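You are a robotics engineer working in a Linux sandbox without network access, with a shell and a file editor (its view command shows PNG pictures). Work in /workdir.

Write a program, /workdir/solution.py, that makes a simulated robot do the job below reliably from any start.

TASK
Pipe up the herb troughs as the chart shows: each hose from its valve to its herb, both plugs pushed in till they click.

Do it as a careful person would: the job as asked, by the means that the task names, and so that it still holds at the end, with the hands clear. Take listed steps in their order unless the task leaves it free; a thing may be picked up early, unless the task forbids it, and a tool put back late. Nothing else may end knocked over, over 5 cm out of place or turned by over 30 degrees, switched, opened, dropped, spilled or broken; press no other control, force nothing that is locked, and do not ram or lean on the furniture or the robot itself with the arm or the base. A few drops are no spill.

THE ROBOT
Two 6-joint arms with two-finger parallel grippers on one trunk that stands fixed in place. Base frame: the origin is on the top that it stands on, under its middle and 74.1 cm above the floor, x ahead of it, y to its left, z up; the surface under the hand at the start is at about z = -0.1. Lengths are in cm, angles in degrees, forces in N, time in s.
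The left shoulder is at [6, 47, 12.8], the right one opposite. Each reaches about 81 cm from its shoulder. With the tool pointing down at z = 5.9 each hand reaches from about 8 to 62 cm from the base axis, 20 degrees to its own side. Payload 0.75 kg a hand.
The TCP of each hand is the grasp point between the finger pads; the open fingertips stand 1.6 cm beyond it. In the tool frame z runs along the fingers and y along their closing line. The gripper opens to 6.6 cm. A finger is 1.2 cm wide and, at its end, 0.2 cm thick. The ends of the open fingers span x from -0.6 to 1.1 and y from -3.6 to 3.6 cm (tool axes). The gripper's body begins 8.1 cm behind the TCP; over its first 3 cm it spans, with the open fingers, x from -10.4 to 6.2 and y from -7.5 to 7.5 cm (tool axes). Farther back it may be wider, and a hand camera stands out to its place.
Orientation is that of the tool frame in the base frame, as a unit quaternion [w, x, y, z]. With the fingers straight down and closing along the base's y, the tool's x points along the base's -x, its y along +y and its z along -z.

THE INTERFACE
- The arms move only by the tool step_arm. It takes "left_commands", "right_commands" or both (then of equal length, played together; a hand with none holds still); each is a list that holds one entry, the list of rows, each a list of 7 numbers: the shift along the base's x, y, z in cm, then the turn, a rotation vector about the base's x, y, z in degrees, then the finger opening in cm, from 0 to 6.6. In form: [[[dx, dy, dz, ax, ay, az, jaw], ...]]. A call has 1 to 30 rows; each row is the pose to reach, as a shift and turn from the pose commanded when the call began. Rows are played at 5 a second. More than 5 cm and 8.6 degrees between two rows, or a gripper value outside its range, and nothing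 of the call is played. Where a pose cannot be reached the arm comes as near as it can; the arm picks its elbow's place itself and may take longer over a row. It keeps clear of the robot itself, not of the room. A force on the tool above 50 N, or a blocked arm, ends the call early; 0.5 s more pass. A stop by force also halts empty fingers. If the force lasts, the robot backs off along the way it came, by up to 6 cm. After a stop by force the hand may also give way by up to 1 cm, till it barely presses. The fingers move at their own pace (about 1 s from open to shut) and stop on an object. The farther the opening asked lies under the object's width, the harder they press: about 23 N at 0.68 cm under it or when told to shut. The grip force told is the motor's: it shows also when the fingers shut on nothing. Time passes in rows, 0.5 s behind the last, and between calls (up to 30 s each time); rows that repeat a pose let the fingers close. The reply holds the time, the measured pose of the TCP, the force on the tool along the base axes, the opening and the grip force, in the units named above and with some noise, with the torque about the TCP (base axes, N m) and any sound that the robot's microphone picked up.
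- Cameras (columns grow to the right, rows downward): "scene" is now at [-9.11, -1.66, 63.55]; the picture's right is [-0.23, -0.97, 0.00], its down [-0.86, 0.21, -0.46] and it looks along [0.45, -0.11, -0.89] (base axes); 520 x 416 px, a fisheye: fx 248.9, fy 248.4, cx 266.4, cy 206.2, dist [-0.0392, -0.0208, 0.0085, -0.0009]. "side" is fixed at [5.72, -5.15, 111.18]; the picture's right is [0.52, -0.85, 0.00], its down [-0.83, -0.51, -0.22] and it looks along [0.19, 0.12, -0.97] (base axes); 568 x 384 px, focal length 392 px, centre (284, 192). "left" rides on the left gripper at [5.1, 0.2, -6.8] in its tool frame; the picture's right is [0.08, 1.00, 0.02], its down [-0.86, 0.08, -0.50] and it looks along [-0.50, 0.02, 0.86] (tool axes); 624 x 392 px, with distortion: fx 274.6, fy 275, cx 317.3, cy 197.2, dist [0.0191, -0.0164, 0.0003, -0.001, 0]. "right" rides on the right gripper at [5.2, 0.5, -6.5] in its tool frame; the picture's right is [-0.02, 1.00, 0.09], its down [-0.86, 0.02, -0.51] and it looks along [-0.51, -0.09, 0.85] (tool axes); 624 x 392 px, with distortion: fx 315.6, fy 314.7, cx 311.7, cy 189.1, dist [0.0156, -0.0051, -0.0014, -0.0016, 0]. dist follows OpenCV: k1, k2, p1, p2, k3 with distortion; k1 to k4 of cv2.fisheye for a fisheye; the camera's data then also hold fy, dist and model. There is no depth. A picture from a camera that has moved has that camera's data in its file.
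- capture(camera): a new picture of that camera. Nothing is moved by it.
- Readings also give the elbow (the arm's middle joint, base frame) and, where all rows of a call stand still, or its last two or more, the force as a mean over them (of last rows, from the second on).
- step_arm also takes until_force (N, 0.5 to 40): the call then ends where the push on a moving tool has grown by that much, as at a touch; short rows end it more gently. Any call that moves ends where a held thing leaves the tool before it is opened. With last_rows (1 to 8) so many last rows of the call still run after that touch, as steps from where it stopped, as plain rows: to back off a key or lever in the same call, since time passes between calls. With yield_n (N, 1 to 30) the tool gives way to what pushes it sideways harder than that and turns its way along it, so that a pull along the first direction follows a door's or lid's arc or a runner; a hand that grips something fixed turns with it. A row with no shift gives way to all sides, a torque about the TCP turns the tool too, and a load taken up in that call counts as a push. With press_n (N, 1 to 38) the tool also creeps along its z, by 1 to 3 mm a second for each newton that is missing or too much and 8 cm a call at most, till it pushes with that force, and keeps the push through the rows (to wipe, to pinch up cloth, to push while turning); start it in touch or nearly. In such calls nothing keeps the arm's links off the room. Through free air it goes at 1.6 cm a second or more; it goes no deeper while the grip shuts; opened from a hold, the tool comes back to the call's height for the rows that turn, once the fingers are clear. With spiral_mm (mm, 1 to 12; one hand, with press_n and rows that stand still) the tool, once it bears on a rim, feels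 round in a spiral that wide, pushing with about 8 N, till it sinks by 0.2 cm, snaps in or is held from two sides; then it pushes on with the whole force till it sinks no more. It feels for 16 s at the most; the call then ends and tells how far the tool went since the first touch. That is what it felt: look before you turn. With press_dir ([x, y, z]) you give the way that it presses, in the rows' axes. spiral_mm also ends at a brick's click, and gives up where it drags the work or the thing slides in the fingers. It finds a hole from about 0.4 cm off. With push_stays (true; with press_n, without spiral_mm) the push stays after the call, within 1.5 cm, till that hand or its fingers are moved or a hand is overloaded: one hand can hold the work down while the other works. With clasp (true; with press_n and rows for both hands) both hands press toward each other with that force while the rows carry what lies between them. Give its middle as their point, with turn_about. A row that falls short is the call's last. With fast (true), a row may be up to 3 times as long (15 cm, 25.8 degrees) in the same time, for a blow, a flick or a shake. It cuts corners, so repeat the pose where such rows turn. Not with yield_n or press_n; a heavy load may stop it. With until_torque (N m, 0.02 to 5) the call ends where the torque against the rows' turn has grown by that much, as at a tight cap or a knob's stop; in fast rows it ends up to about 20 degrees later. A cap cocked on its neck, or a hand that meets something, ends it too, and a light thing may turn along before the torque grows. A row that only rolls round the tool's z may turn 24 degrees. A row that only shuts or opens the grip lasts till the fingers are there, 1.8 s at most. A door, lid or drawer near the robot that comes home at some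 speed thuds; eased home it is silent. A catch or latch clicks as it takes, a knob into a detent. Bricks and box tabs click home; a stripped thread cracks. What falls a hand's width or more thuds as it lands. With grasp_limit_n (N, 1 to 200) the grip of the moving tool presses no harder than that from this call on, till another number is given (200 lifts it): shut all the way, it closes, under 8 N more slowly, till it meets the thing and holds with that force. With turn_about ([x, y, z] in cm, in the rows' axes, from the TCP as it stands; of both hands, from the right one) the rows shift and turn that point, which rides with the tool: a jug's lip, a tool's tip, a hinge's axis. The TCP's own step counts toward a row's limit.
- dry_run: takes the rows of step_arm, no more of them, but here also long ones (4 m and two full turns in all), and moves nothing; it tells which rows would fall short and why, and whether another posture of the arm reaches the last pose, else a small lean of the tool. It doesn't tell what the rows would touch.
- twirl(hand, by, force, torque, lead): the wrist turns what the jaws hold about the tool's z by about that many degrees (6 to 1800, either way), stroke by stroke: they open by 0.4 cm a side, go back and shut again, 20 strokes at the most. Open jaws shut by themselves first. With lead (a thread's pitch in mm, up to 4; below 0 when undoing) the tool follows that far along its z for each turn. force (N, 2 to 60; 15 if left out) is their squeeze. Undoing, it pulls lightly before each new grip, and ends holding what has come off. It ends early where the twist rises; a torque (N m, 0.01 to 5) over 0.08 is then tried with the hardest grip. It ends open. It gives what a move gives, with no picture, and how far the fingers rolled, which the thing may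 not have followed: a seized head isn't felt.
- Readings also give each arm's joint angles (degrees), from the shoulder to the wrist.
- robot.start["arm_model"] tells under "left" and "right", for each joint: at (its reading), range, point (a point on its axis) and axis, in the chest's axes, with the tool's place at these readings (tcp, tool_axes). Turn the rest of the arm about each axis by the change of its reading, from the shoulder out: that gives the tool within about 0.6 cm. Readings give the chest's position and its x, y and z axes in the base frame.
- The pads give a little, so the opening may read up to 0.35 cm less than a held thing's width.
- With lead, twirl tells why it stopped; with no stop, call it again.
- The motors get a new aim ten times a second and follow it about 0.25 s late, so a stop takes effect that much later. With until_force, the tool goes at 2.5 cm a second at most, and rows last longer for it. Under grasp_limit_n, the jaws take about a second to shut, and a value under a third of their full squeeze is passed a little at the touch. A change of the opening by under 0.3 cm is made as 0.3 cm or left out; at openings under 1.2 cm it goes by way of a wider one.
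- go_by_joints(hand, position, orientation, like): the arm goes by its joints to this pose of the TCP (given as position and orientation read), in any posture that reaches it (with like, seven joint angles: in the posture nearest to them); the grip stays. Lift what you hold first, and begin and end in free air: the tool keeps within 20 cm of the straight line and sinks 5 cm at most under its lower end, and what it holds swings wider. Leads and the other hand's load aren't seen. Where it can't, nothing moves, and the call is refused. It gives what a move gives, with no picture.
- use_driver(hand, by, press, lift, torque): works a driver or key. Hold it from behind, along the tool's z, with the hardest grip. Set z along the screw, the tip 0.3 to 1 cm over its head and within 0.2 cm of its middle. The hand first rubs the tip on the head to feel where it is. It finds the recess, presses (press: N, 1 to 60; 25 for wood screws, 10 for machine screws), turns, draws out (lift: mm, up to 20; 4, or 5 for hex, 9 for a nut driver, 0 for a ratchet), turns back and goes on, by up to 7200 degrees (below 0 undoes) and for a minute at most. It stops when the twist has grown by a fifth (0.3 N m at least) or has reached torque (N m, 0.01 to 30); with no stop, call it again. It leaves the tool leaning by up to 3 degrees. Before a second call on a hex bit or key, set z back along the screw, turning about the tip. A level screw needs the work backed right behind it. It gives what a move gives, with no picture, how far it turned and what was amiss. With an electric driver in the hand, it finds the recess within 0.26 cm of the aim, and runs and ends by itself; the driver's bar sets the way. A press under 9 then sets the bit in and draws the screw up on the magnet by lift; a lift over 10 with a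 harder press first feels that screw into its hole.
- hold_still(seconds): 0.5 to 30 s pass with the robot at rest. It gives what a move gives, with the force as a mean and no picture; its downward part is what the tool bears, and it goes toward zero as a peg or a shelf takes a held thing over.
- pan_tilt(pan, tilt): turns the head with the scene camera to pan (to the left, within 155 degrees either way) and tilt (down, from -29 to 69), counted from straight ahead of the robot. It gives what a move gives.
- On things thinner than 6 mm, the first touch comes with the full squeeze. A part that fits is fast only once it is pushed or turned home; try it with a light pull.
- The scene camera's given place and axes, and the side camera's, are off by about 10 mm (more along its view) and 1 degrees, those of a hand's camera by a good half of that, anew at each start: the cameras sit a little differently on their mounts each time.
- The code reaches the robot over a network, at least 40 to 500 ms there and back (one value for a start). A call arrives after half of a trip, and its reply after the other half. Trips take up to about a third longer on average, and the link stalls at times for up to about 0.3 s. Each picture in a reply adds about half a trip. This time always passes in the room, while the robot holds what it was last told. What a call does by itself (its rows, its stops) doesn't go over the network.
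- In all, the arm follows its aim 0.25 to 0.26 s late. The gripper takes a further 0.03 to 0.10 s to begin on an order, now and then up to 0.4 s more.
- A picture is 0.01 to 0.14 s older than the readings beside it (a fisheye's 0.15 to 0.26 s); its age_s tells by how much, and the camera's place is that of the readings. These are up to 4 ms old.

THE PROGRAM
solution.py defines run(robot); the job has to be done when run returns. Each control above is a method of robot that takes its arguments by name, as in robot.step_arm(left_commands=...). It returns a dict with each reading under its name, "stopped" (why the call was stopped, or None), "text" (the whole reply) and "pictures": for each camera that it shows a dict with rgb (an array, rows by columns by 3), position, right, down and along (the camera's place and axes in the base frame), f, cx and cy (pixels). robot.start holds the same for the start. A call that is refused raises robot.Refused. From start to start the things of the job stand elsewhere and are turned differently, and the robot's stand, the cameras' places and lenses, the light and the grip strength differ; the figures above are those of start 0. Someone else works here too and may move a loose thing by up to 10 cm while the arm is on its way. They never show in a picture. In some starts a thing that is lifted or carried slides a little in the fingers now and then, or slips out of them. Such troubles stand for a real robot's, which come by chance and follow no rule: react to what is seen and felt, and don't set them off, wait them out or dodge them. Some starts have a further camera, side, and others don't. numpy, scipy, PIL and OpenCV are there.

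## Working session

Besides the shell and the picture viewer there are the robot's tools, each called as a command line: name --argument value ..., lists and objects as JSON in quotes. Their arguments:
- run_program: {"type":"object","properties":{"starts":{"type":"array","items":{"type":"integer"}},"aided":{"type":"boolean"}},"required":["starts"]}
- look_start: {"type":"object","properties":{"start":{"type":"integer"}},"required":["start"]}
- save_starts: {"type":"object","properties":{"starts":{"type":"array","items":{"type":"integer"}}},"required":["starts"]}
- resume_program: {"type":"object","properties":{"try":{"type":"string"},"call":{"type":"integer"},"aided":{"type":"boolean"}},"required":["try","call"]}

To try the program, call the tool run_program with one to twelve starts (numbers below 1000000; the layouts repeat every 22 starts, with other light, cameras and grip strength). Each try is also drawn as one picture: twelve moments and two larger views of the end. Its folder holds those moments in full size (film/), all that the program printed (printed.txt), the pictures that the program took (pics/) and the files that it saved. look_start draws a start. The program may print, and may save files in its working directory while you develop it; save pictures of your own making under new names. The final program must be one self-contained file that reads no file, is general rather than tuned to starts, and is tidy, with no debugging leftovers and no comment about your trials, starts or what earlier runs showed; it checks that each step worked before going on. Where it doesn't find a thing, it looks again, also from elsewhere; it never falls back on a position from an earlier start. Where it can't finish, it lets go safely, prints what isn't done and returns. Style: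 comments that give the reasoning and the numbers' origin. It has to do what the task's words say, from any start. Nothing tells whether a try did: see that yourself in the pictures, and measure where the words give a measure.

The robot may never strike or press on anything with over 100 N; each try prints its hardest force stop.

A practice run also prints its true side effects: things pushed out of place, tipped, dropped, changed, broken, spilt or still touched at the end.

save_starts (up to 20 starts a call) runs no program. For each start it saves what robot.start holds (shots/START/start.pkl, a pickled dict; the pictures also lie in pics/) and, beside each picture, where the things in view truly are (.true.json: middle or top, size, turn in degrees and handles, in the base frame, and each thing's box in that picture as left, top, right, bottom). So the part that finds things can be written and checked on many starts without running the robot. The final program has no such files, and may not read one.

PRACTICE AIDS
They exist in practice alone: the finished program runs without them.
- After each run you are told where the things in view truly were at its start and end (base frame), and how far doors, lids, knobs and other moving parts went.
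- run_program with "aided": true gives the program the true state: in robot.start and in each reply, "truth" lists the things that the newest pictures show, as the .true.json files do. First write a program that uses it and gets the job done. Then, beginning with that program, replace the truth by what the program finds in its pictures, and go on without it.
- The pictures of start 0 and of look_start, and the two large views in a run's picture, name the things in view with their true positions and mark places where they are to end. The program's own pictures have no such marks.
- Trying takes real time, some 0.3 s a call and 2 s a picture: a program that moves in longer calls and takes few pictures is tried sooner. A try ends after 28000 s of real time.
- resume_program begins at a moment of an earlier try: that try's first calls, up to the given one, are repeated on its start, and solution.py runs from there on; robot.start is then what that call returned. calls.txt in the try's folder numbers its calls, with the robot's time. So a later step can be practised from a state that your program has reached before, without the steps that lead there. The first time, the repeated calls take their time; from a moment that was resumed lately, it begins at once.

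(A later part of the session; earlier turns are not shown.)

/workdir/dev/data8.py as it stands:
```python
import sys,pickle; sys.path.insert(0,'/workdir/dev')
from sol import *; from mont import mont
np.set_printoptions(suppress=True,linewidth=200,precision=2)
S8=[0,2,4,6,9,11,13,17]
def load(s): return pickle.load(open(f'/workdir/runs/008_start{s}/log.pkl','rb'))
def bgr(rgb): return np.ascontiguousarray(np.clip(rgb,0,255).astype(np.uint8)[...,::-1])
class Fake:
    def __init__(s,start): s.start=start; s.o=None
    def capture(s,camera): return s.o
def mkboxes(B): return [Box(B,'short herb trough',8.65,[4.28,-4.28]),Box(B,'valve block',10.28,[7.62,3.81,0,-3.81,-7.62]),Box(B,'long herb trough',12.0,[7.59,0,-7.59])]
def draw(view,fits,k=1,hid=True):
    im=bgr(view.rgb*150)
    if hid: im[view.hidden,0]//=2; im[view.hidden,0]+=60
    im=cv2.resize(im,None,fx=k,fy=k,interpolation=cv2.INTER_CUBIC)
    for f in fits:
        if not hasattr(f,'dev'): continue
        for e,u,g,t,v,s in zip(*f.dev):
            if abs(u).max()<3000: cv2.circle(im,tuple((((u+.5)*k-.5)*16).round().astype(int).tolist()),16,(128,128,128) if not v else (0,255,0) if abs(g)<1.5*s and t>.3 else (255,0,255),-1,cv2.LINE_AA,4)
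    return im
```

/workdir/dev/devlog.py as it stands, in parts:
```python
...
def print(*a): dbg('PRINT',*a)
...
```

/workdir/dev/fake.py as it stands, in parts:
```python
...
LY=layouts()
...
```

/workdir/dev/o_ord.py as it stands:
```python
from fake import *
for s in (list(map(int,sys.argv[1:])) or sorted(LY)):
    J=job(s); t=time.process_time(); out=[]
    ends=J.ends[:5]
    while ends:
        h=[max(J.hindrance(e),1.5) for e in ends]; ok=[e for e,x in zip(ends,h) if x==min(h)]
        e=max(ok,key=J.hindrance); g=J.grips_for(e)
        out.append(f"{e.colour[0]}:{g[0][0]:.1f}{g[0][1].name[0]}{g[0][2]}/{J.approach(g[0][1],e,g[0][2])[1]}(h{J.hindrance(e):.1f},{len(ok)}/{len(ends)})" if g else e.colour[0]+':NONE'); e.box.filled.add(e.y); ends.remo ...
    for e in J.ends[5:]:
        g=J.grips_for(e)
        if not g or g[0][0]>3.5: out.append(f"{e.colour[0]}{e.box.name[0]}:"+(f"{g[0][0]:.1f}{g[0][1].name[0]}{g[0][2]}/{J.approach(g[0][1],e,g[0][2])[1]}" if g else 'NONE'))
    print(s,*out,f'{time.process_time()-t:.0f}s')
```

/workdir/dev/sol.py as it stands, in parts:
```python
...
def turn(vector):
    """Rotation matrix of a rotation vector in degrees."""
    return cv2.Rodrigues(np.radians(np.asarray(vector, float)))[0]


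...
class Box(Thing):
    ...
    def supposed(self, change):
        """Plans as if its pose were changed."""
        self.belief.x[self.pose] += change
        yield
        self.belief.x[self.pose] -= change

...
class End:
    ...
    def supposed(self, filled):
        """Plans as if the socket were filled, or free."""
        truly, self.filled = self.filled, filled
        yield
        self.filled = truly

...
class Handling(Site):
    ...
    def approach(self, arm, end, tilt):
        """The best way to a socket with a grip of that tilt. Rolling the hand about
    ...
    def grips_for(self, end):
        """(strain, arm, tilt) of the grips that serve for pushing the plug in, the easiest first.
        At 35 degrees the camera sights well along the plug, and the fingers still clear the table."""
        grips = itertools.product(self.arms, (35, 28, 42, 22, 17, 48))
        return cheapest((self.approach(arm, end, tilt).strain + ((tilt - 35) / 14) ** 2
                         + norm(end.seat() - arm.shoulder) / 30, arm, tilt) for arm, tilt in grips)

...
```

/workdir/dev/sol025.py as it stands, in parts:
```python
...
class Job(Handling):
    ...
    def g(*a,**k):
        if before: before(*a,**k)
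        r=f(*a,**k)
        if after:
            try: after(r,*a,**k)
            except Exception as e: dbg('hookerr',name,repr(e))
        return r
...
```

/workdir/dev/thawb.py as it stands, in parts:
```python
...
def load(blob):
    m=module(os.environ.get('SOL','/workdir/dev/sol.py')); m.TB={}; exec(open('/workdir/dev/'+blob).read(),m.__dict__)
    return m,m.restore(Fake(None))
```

```bash
cd /workdir; cat dev/t_lib.py; cat dev/x.sh; cat dev/xo.sh; cat dev/state.py | head -60; cat dev/thawb.py
```

```text
def tbox(e):
    t_boxes(); so,yaw=t_socket(e.box.name[0],e.y); return np.r_[so[:2],yaw]
LAST={}
hook(Arm,'read',after=lambda r,a,reply:LAST.update(F=np.array(reply[a.name+'_contact_force'])))
def looker(j,arm,e):
    j.sight_socket(arm,e); b0=tbox(e); R=turn([0,0,e.box.yaw]); hand=[arm.pose()[0]]; s0=e.seat()
    def look(*tag):
        seen,tip=j.sight_socket(arm,e,slip=1,shove=0.04+0.5*norm(arm.pose()[0]-hand[0])); hand[0]=arm.pose()[0]
        dbg('X',*tag,'tip',tip,'box',(tbox(e)-b0)@R,'seen',(e.seat()-s0)@R,'tilt %.1f pitch %.1f'%(j.plug.tilt,pitch_of(j.plug.way)))
        return tip
    return look
#!/bin/bash
/workdir/dev/build.sh dev/aid.py dev/t_job.py dev/blob.py ${1:-dev/t_x.py}
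#!/bin/bash
# shows the newest (resumed) run's output and renames its folder
d=$(ls -d /workdir/runs/* | tail -1); grep -h -v -E "${1:- fit | sight |moveerr}" $d/dbg.txt | cut -c1-220; [[ $d == *start* ]] && mv $d ${d/_start/_x}; true
"""state.py RUNDIR CALL: freezes the Job's state after that call into dev/blob.py (use restore(robot) in a resumed test)"""
import sys,base64,zlib,copy; sys.path.insert(0,'/workdir/dev')
from replay import *
d=rundir(sys.argv[1]); n=int(sys.argv[2]); m=module(d+'/solution.py'); J=[]
init=m.Job.__init__
def i2(s,r): J.append(s); init(s,r)
m.Job.__init__=i2
S={}
def freeze():
    j=J[0]; pick=lambda o,ks:{k:copy.deepcopy(getattr(o,k)) for k in ks.split() if hasattr(o,k)}
    st={k:v for k,v in R.start.items() if k not in('text',)}; st['pictures']={c:{a:b for a,b in p.items() if a!='rgb'} for c,p in st['pictures'].items()}
    S.update(start=st,x=j.belief.x.copy(),cov=j.belief.cov.copy(),arms=[(pick(a,'way q_read aim jaw opening table_colour bias'),pick(a.friction,'state cov')) for a in j.arms],
      boxes=[pick(b,'filled labels marks home aside') for b in j.boxes],ends=[(e.colour,j.boxes.index(e.box),e.y,pick(e,'clicked pulled setbacks misses')) for e in j.ends],
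      plug=(j.plug.colour,j.plug.arm and j.plug.arm.name),TB=m.TB,truth=m.SPY.truth)
class R2(Replay):
    def __getattr__(s,k):
        f=Replay.__getattr__(s,k)
        def g(**kw):
            if s.k>=n: freeze(); raise Done()
            return f(**kw)
        return g
R=R2(d)
try: m.run(R)
except Done: pass
open('/workdir/dev/blob.py','w').write('BLOB='+repr(base64.b64encode(zlib.compress(pickle.dumps(S))))+'''
def restore(robot):
    import base64,zlib,pickle
    S=pickle.loads(zlib.decompress(base64.b64decode(BLOB))); robot.start=S['start']; j=Job(robot); robot.truth=S['truth']; TB.update(S['TB'])
    n=len(S['x']); j.belief.x[:n]=S['x']; j.belief.cov[:n,:n]=S['cov']
    for a,(u,v) in zip(j.arms,S['arms']): a.__dict__.update(u); a.friction.__dict__.update(v)
    for b,u in zip(j.boxes,S['boxes']): b.__dict__.update(u)
    for c,k,y,u in S['ends']: j.ends.append(End(c,j.boxes[k],y)); j.ends[-1].__dict__.update(u)
    j.plug.colour=S['plug'][0]; j.plug.arm=S['plug'][1] and j.arms[S['plug'][1]=='right']
    return j
def the_end(j,s): return [e for e in j.ends if e.colour[0]+e.box.name[0]==s][0]
''')
print('ok',S['plug'])
"""load(blobfile) -> (module, job) offline with dev/sol.py"""
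import sys,os; sys.path.insert(0,'/workdir/dev')
from replay import *
from data8 import Fake
np.set_printoptions(suppress=True,linewidth=200,precision=1)
def load(blob):
    m=module(os.environ.get('SOL','/workdir/dev/sol.py')); m.TB={}; exec(open('/workdir/dev/'+blob).read(),m.__dict__)
    return m,m.restore(Fake(None))
```

```bash
cd /workdir; for r in 034_start41 040_start63 043_start85; do echo $r; cat runs/$r/printed.txt | cut -c1-200 | tail -8; grep -h -E "CHECK room|CONNECT" runs/$r/dbg.txt | cut -c1-120; done; cd dev; python3 -c "
from fake import *
for s in sorted(LY): print(s,{k:(np.round(v[0][:2],0).tolist(),round(v[1])) for k,v in LY[s].items()})
"; ls /workdir/shots/19/pics
```

```text
034_start41
EXC
                                                                                                                                                                                                        
  65    96  CONNECT the white plug at the long trough 0.00 (np.float64(0.0), np.int64(0), 3.0)
 129   217  CONNECT the yellow plug at the long trough 7.59 (np.float64(0.0), np.int64(0), 3.0)
 187   322  CONNECT the orange plug at the long trough -7.59 (np.float64(0.04186783719073463), np.int64(0), 3.0)
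 243   420  CONNECT the blue plug at the valve block 0.00 (np.float64(2.991203511593436), np.int64(-40), 3.0)
 270   461  CONNECT the red plug at the short trough -4.28 (np.float64(0.0), np.int64(0), 3.0)
 332   578  CONNECT the blue plug at the valve block 0.00 (np.float64(2.614091538127925), np.int64(-40), 3.0)
 382   666  CONNECT the blue plug at the short trough 4.28 (np.float64(0.02535612097717742), np.int64(0), 3.0)
 459   792  CONNECT the red plug at the valve block 7.62 (np.float64(0.3429025563272745), np.int64(-10), 3.0)
040_start63
EXC
                                                                                                                                                                                                        
 102   176  CONNECT the blue plug at the valve block 0.00 [  4.42 -40.    -2.3    2.  ]
 187   311  CONNECT the blue plug at the short trough 4.28 [ 0.19  0.   -4.    3.  ]
 276   468  CONNECT the red plug at the short trough -4.28 [ 0.  0. -4.  3.]
043_start85
                                                                                                                                                                                                        
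 101   165  CONNECT the blue plug at the valve block 0.00 [  4.22 -40.    -2.3    2.  ]
 160   260  CONNECT the blue plug at the short trough 4.28 [ 0.02  0.   -4.    3.  ]
 252   438  CONNECT the red plug at the short trough -4.28 [ 0.  0. -4.  3.]
 338   603  CONNECT the orange plug at the long trough -7.59 [ 0.04  0.   -4.    3.  ]
 426   759  CONNECT the yellow plug at the valve block 3.81 [  0.69 -20.    -4.     3.  ]
 493   871  CONNECT the yellow plug at the long trough 7.59 [ 0.  0. -4.  3.]
 629  1105  CONNECT the white plug at the long trough 0.00 [ 0.  0. -4.  3.]
 719  1261  CONNECT the blue plug at the short trough 4.28 CHECK reseat
 804  1346  CONNECT the red plug at the short trough -4.28 CHECK reseat
 891  1430  CONNECT the blue plug at the short trough 4.28 CHECK reseat
1051  1686  CONNECT the red plug at the valve block 7.62 [  0.11 -10.    -4.     3.  ]
1093  1764  CONNECT the red plug at the short trough -4.28 CHECK reseat
1132  1808 CHECK room the white plug at the valve block [ -3.   3. -24.]
1133  1808  CONNECT the red plug at the valve block 7.62 CHECK reseat
1158  1878  CONNECT the yellow plug at the valve block 3.81 CHECK reseat
1183  1916  CONNECT the red plug at the valve block 7.62 CHECK reseat
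1210  1956  CONNECT the yellow plug at the valve block 3.81 CHECK reseat
1236  1993  CONNECT the yellow plug at the valve block 3.81 CHECK reseat
1261  2029 CHECK room the white plug at the valve block [ -3.   3. -24.]
1262  2029 CHECK room the white plug at the valve block [ -3.   3. -24.]
1263  2029 CHECK room the white plug at the valve block [ -3.   3. -24.]
1264  2029 CHECK room the orange plug at the valve block [ -3.   3. -24.]
1265  2029 CHECK room the orange plug at the valve block [ -3.   3. -24.]
1266  2029 CHECK room the orange plug at the valve block [ -3.   3. -24.]
1267  2029 CHECK room the orange plug at the valve block [ -3.   3. -24.]
0 {'v': ([47.0, -1.0], -18), 'l': ([47.0, -28.0], 29), 's': ([43.0, 21.0], -61)}
1 {'l': ([53.0, -20.0], 18), 's': ([45.0, 28.0], 4), 'v': ([57.0, 8.0], 4)}
2 {'l': ([52.0, -29.0], -11), 's': ([54.0, 24.0], 8), 'v': ([54.0, 0.0], 0)}
3 {'s': ([47.0, 27.0], -14), 'v': ([54.0, 1.0], 16), 'l': ([51.0, -27.0], -9)}
4 {'v': ([50.0, -2.0], 5), 's': ([48.0, 25.0], 27), 'l': ([52.0, -30.0], -15)}
5 {'l': ([49.0, -25.0], 42), 'v': ([51.0, 2.0], 5), 's': ([49.0, 24.0], 6)}
6 {'v': ([52.0, -0.0], -5), 'l': ([55.0, -30.0], -61), 's': ([55.0, 24.0], -25)}
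7 {'l': ([53.0, -18.0], -13), 's': ([50.0, 30.0], -27), 'v': ([55.0, 8.0], 6)}
8 {'l': ([52.0, -30.0], -21), 'v': ([51.0, -0.0], 4), 's': ([53.0, 22.0], 1)}
9 {'l': ([51.0, -32.0], 20), 'v': ([59.0, -3.0], 13), 's': ([53.0, 23.0], 9)}
10 {'l': ([52.0, -26.0], 23), 's': ([54.0, 25.0], -8), 'v': ([55.0, 1.0], -3)}
11 {'v': ([50.0, 2.0], -24), 's': ([50.0, 27.0], 1), 'l': ([55.0, -23.0], 52)}
12 {'l': ([45.0, -32.0], 10), 's': ([50.0, 25.0], 6), 'v': ([51.0, -2.0], 1)}
13 {'v': ([43.0, 6.0], 9), 's': ([44.0, 27.0], -2), 'l': ([49.0, -22.0], 53)}
14 {'v': ([48.0, -2.0], -12), 'l': ([50.0, -30.0], 10), 's': ([52.0, 25.0], 17)}
15 {'l': ([48.0, -20.0], 31), 's': ([48.0, 29.0], 49), 'v': ([50.0, 10.0], 38)}
16 {'v': ([48.0, -3.0], 2), 'l': ([45.0, -30.0], 1), 's': ([50.0, 25.0], 3)}
17 {'l': ([44.0, -25.0], 2), 's': ([52.0, 24.0], -20), 'v': ([58.0, 1.0], -44)}
18 {'v': ([49.0, 3.0], 4), 's': ([46.0, 30.0], 21), 'l': ([52.0, -24.0], -5)}
19 {'l': ([51.0, -23.0], -20), 's': ([53.0, 33.0], 27), 'v': ([59.0, 1.0], 54)}
20 {'l': ([48.0, -32.0], 14), 's': ([52.0, 26.0], -5), 'v': ([47.0, 1.0], 8)}
21 {'l': ([50.0, -30.0], -6), 's': ([57.0, 26.0], -30), 'v': ([60.0, -0.0], 26)}
000_left.json
000_left.png
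000_left.true.json
000_right.json
000_right.png
000_right.true.json
000_scene.json
000_scene.png
000_scene.true.json
000_side.json
000_side.png
000_side.true.json
```

```bash
cd /workdir; ls runs/043_start85/ runs/043_start85/film | head -40; python3 - <<'E'
import cv2,glob
fs=sorted(glob.glob('/workdir/runs/043_start85/film/*'))
print(fs[-3:])
im=cv2.imread(fs[-1]); print(im.shape); cv2.imwrite('/workdir/view/a.png',im)
im=cv2.imread('/workdir/shots/19/pics/000_side.png'); cv2.imwrite('/workdir/view/b.png',cv2.resize(im,None,fx=2,fy=2))
E
```

```text
runs/043_start85/:
calls.txt
dbg.txt
film
film.png
log.pkl
pics
printed.txt
solution.py

runs/043_start85/film:
00_0s.png
01_106s.png
02_275s.png
03_641s.png
04_892s.png
05_1212s.png
06_1571s.png
07_1764s.png
08_1916s.png
09_2059s.png
10_2168s.png
11_2248s.png
['/workdir/runs/043_start85/film/09_2059s.png', '/workdir/runs/043_start85/film/10_2168s.png', '/workdir/runs/043_start85/film/11_2248s.png']
(400, 640, 3)
```

View /workdir/view/b.png

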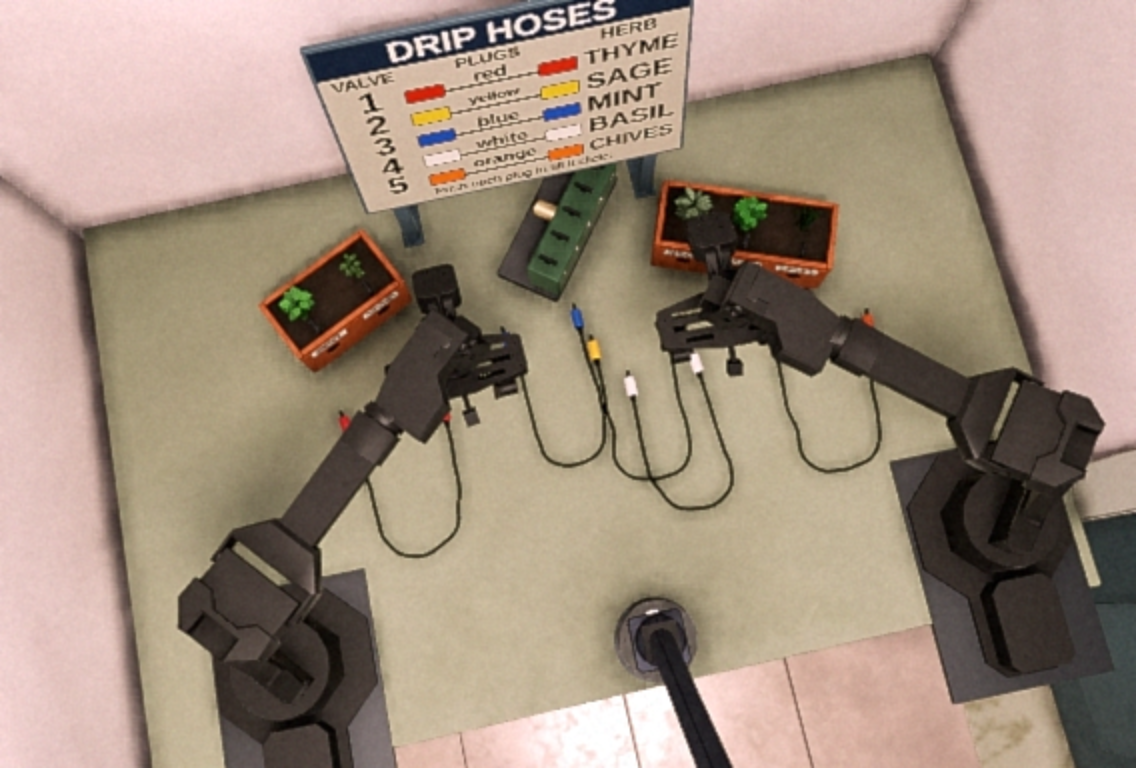

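```bash
cd /workdir; cd dev; time python3 state.py 043_start85 1131 && cp blob.py blob_85_1131.py
```

```text
ok ('red', None)
real	3m15.784s
user	3m15.492s
sys	0m6.081s
```

```bash
cd /workdir/dev; cat > o_85.py <<'E'
from thawb import *
m,j=load('blob_85_1131.py'); l,s,v=j.boxes
print([j.belief.x[b.pose] for b in j.boxes], j.belief.x[j.chart.pose], j.belief.size)
ends=j.ends[3:5]
def st(tag):
    j.approaches={}
    print(tag,[ (lambda g: g and (round(g[0][0],1),g[0][1].name[0],g[0][2],int(j.approach(g[0][1],e,g[0][2]).roll),j.approach(g[0][1],e,g[0][2]).standoff))(j.grips_for(e)) for e in ends],flush=True)
st('now')
f=set(v.filled); v.filled=set(); st('valve empty')
b=l.bulk; l.bulk=b[:1]; st('no plants, empty'); l.bulk=[]; st('no trough, empty'); l.bulk=b
for fill in (set(),f):
  v.filled=fill; print('filled',fill)
  for d in (2,4):
    with l.supposed(np.r_[(m.turn([0,0,l.yaw])@[0,-d,0])[:2],0]): st(f'trough along {d}')
  for a in (-12,-22):
    sh=m.turn([0,0,v.yaw])@[-a/22*1.6,0,0]
    with v.supposed(np.r_[sh[:2],a]): st(f'valve turned {a}')
  for d in (2,4):
    with v.supposed(np.r_[(m.turn([0,0,v.yaw])@[0,d,0])[:2],0]): st(f'valve along {d}')
    with v.supposed(np.r_[(m.turn([0,0,v.yaw])@[d,0,0])[:2],0]): st(f'valve back {d}')
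    with v.supposed(np.r_[(m.turn([0,0,v.yaw-5])@[d,0,0])[:2],-5*d]): st(f'valve back {d} turned')
E
time python3 o_85.py
```

```text
[array([ 51.3, -22.4, -18.4]), array([51. , 32.3, 25.7]), array([58.4,  2.7, 50.3])] [61.7  6.2 12.5  2.6] 1.0049600820961135
now [[], []]
valve empty [(np.float64(14.9), 'r', 28, -50, -2.3), []]
no plants, empty [(np.float64(14.9), 'r', 28, -50, -2.3), []]
no trough, empty [(np.float64(2.8), 'r', 35, -20, -4), (np.float64(4.4), 'r', 42, -30, -4)]
filled set()
trough along 2 [(np.float64(8.5), 'r', 28, -40, -4), []]
trough along 4 [(np.float64(4.7), 'r', 35, -30, -4), []]
valve turned -12 [(np.float64(7.0), 'r', 35, -40, -2.3), []]
valve turned -22 [(np.float64(5.6), 'r', 48, -40, -4), []]
valve along 2 [(np.float64(7.9), 'r', 28, -40, -2.3), []]
valve back 2 [(np.float64(11.7), 'r', 28, -40, -4), []]
valve back 2 turned [(np.float64(6.7), 'r', 35, -40, -4), []]
valve along 4 [(np.float64(5.3), 'r', 35, -40, -4), (np.float64(14.6), 'r', 28, -50, -2.3)]
valve back 4 [[], []]
valve back 4 turned [(np.float64(5.4), 'r', 48, -30, -4), (np.float64(10.8), 'r', 42, -40, -2.3)]
filled {0.0, 3.81, 7.62}
trough along 2 [[], []]
trough along 4 [[], []]
valve turned -12 [[], []]
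valve turned -22 [[], []]
valve along 2 [[], []]
valve back 2 [[], []]
valve back 2 turned [[], []]
valve along 4 [(np.float64(10.9), 'r', 22, -10, -2.3), []]
valve back 4 [[], []]
valve back 4 turned [[], (np.float64(13.1), 'r', 42, -40, -2.3)]
real	0m28.118s
user	0m28.257s
sys	0m0.055s
```

```bash
cd /workdir; sed -n 140,200p parts/40_things.py; grep -n "def follow" -A16 parts/30_view.py; grep -n "class Belief" -A62 parts/30_view.py; cat dev/ed.py
```

```text
            if learn(view, self):
                return True
        self.belief.x, self.belief.cov = before
        return stayed > 0.6

    def read_labels(self, view):
        for y in set(self.sockets) - set(self.labels):
            half, ink = ((2.65, 0.65), -1) if self.is_trough else ((0.8, 0.75), 1)
            label = lettering(view, self, -FACE, y - half[0] * SIGNS, LABEL_Z, half[1], ink)
            if label is not None:
                self.labels[y] = label
                if not self.is_trough:
                    self.trace_digit(view, y)

    def trace_digit(self, view, y):
        """Notes a digit's outline: between the fingers it is often all that shows of the block."""
        steps = np.linspace(-0.72, 0.72, 60)
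        field = cuboid([-FACE], y + steps, LABEL_Z + steps).reshape(60, 60, 3)
        patch = blur(view.sample(view.grey, self.world(field)), 1.0)
        paint = np.uint8(patch > np.percentile(patch, [20, 97]).mean())
        j, i = np.vstack(cv2.findContours(paint, cv2.RETR_LIST, cv2.CHAIN_APPROX_NONE)[0])[::10, 0].T
        inward = unit(np.dstack([0 * patch, *np.gradient(patch)]))
        self.marks = np.vstack([self.marks, np.c_[field[i, j], inward[i, j]]])


class Plug(Thing):
    """The plug that is being worked on, lying in the room or held by an arm.
    Its frame is at the barrel's middle, with x towards the spigot."""

    BARREL = np.vstack([circle(way * (BODY_HALF - bevel), BODY_R - 0.08 + bevel) for way in SIGNS for bevel in (0, 0.08)])
    SPIGOT = np.vstack([circle(BODY_HALF, SPIGOT_R), circle(TIP - 0.1, SPIGOT_R)])
    SLEEVE = np.vstack([circle(-BODY_HALF, SLEEVE_R), circle(-TIP, SLEEVE_END_R)])
    HOSE = np.vstack([circle(-TIP, SLEEVE_END_R), circle(-TIP - 2, 2 * HOSE_R)])

    def __init__(self, belief):
        self.belief, self.colour, self.arm = belief, None, None
        self.pose = belief.add(0, np.ones(5))       # place, yaw and pitch
        self.index = np.r_[self.pose, belief.room]

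    def expect(self, colour, place, yaw, sigma=(0.6, 0.6, 0.4, 10, 5)):
        """Starts from a rough sighting. The plug may rest on a hose or another plug."""
        self.colour, self.arm = colour, None
        self.belief.reset(self.pose, [*(place - self.belief.table * UP), yaw, 0], sigma)

    def take(self, arm):
        """From now on the plug rides with the hand, whose pads have centred and squared it."""
        (place, axes), (p, rot) = self.frame(), arm.pose()
        x, _, z = (place - p) @ rot
        way = axes[:, 0] @ rot @ TOOL_DOWN
        self.arm = arm
        self.belief.reset(self.pose, [x, 0, z, 180 * (way[0] < 0), pitch_of(way)], [0.2, 0.07, 0.2, 1.0, 4])

    def hide(self, view):
        for part in (self.BARREL, self.SPIGOT, self.SLEEVE, self.HOSE):
            view.hidden |= view.fill(self.world(part), 2)

    @property
    def in_front(self):
        return self.arm is not None

    @property
210:    def follow(self, view, drift, jump, met):
211-        """Measures the thing again. Mostly it has only drifted; that it has jumped is
212-        believed only if this fits clearly better. Tells whether it was made out."""
213-        view.belief.loosen(self.pose, drift)
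214-        fit, steady = best_fit(view, self), view.belief.cov.copy()
215-        if fit.met < 0.8:
216-            view.belief.loosen(self.pose, jump)
217-            jumped = best_fit(view, self)
218-            if jumped.met > fit.met + 0.08 and jumped.worth > fit.worth + 3:
219-                fit = jumped
220-            else:
221-                view.belief.cov = steady
222-        return fit.accept(met, 5)
223-
224-
225-class Fit:
226-    """Moves a thing and the camera, within what the belief allows, until the
4:class Belief:
5-    """One Kalman filter for all that is uncertain: the errors of the joints and
6-    cameras, the table's height, the parts' size and where the things are."""
7-
8-    def __init__(self):
9-        self.x, self.cov = np.zeros(0), np.zeros((0, 0))
10-        self.room = self.add([-0.3, 1.0], [0.7, 0.025])
11-
12-    @property
13-    def table(self):
14-        return self.x[self.room[0]]
15-
16-    @property
17-    def size(self):
18-        return self.x[self.room[1]]
19-
20-    def add(self, values, sigma):
21-        index = len(self.x) + np.arange(len(sigma))
22-        self.x, self.cov = np.pad(self.x, (0, len(index))), np.pad(self.cov, (0, len(index)))
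23-        self.reset(index, values, sigma)
24-        return index
25-
26-    def reset(self, index, values, sigma):
27-        self.x[index] = values
28-        self.cov[index] = self.cov[:, index] = 0
29-        self.loosen(index, sigma)
30-
31-    def loosen(self, index, sigma):
32-        self.cov[index, index] += np.square(sigma)
33-
34-    def fade(self, index, keep, sigma):
35-        self.x[index] *= keep
36-        self.cov[index] *= keep
37-        self.cov[:, index] *= keep
38-        self.loosen(index, sigma * np.sqrt(1 - keep ** 2))
39-
40-
41-def camera_pose(picture):
42-    axes = np.array([picture["right"], picture["down"], picture["along"]], float).T
43-    return np.array(picture["position"], float), square_up(axes)
44-
45-
46-class View:
47-    """A picture with its camera, which rides on an arm if one is given."""
48-
49-    def __init__(self, picture, belief, mount, arm=None):
50-        self.belief, self.mount, self.arm = belief, mount, arm
51-        self.index = np.r_[mount, arm.offsets, arm.wander] if arm else mount
52-        self.given = arm.camera if arm else camera_pose(picture)
53-        self.f = np.array([picture["f"], picture.get("fy", picture["f"])], float)
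54-        self.centre = np.array([picture["cx"], picture["cy"]], float)
55-        self.dist = np.array(picture.get("dist", np.zeros(5)), float)
56-        self.fisheye = picture.get("model") == "fisheye"
57-        self.place()
58-        raw = np.asarray(picture["rgb"], np.float32)
59-        self.table_colour = self.find_table_colour(raw)
60-        self.rgb = raw / self.table_colour      # this takes out exposure and colour cast
61-        self.grey = self.rgb.mean(axis=2)
62-        self.masks = colour_masks(blur(self.rgb, 0.5 if self.fisheye else 1.0))
63-        self.hidden = np.zeros(self.grey.shape, bool)       # where the robot hides the room
64-
65-    def find_table_colour(self, raw):
66-        """The table is what most of the pale pixels show that look steeply down."""
import glob
def sub(f,a,b):
    f=glob.glob(f'/workdir/parts/{f}*.py')[0] if isinstance(f,int) else f
    s=open(f).read(); assert s.count(a)==1,(f,s.count(a),a); open(f,'w').write(s.replace(a,b))
def span(f,a,z,b):
    "replace from a up to (not including) z; z None = to the end"
    f=glob.glob(f'/workdir/parts/{f}*.py')[0] if isinstance(f,int) else f
    s=open(f).read(); assert s.count(a)==1,(f,s.count(a),a); i=s.index(a); j=len(s) if z is None else s.index(z,i+1)
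    open(f,'w').write(s[:i]+b+s[j:])
```

```bash
cd /workdir/dev; (timeout 500 python3 o_ord.py 0 5 6 11 13 > /tmp/o1.txt &  timeout 500 python3 o_ord.py 15 17 19 21 9 > /tmp/o2.txt; wait); cat /tmp/o1.txt /tmp/o2.txt
```

```text
0 b:2.1l35/10(h1.0,4/5) o:1.8r35/0(h0.1,3/4) r:3.4l28/30(h0.0,2/3) y:3.4l35/10(h0.0,2/2) w:2.2l35/0(h0.0,1/1) 15s
5 w:2.1r35/0(h0.8,5/5) y:2.0l35/0(h0.4,4/4) r:1.8l35/0(h0.0,3/3) b:2.8r42/0(h0.0,2/2) o:3.4r35/-10(h0.0,1/1) 14s
6 o:1.9r35/0(h0.3,5/5) y:2.0l35/0(h0.2,4/4) r:1.9l35/0(h0.0,3/3) b:2.5l42/0(h0.0,2/2) w:2.4r42/0(h0.0,1/1) yl:7.8r35/30 15s
11 b:2.0l35/0(h1.0,4/5) r:2.7l35/20(h0.0,3/4) y:3.2l35/10(h0.0,3/3) w:2.0l35/0(h0.0,2/2) o:2.0l35/0(h0.0,1/1) 15s
13 r:1.6l35/0(h0.0,5/5) y:1.7l35/0(h0.0,4/4) b:1.8l35/0(h0.0,3/3) w:2.0r35/0(h0.0,2/2) o:1.9r35/0(h0.0,1/1) 17s
15 b:2.4r35/0(h0.9,4/5) r:1.7l35/0(h0.6,3/4) y:2.6l35/0(h0.0,2/3) o:3.3r35/-30(h0.0,1/2) w:3.5r35/-10(h0.0,1/1) rs:11.2l22/-20 15s
17 o:2.2l35/0(h0.3,2/5) r:13.4l22/40(h0.0,1/4) y:4.1l28/30(h0.0,1/3) b:2.7l35/20(h0.0,1/2) w:2.5l28/0(h0.0,1/1) 14s
19 b:6.5r28/-40(h0.0,3/5) y:3.2r35/-30(h0.0,3/4) r:2.4r35/-10(h0.0,3/3) w:NONE o:NONE 13s
21 b:2.5r42/0(h0.9,4/5) y:2.6r42/0(h0.4,3/4) r:3.4r48/0(h0.0,2/3) o:3.5r35/-30(h0.0,1/2) w:3.7r35/-10(h0.0,1/1) 13s
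9 b:2.3r35/10(h0.5,4/5) r:3.0l35/-20(h0.0,3/4) y:2.7r42/0(h0.0,2/3) o:3.1r35/-20(h0.0,1/2) w:2.7r35/0(h0.0,1/1) 14s
```

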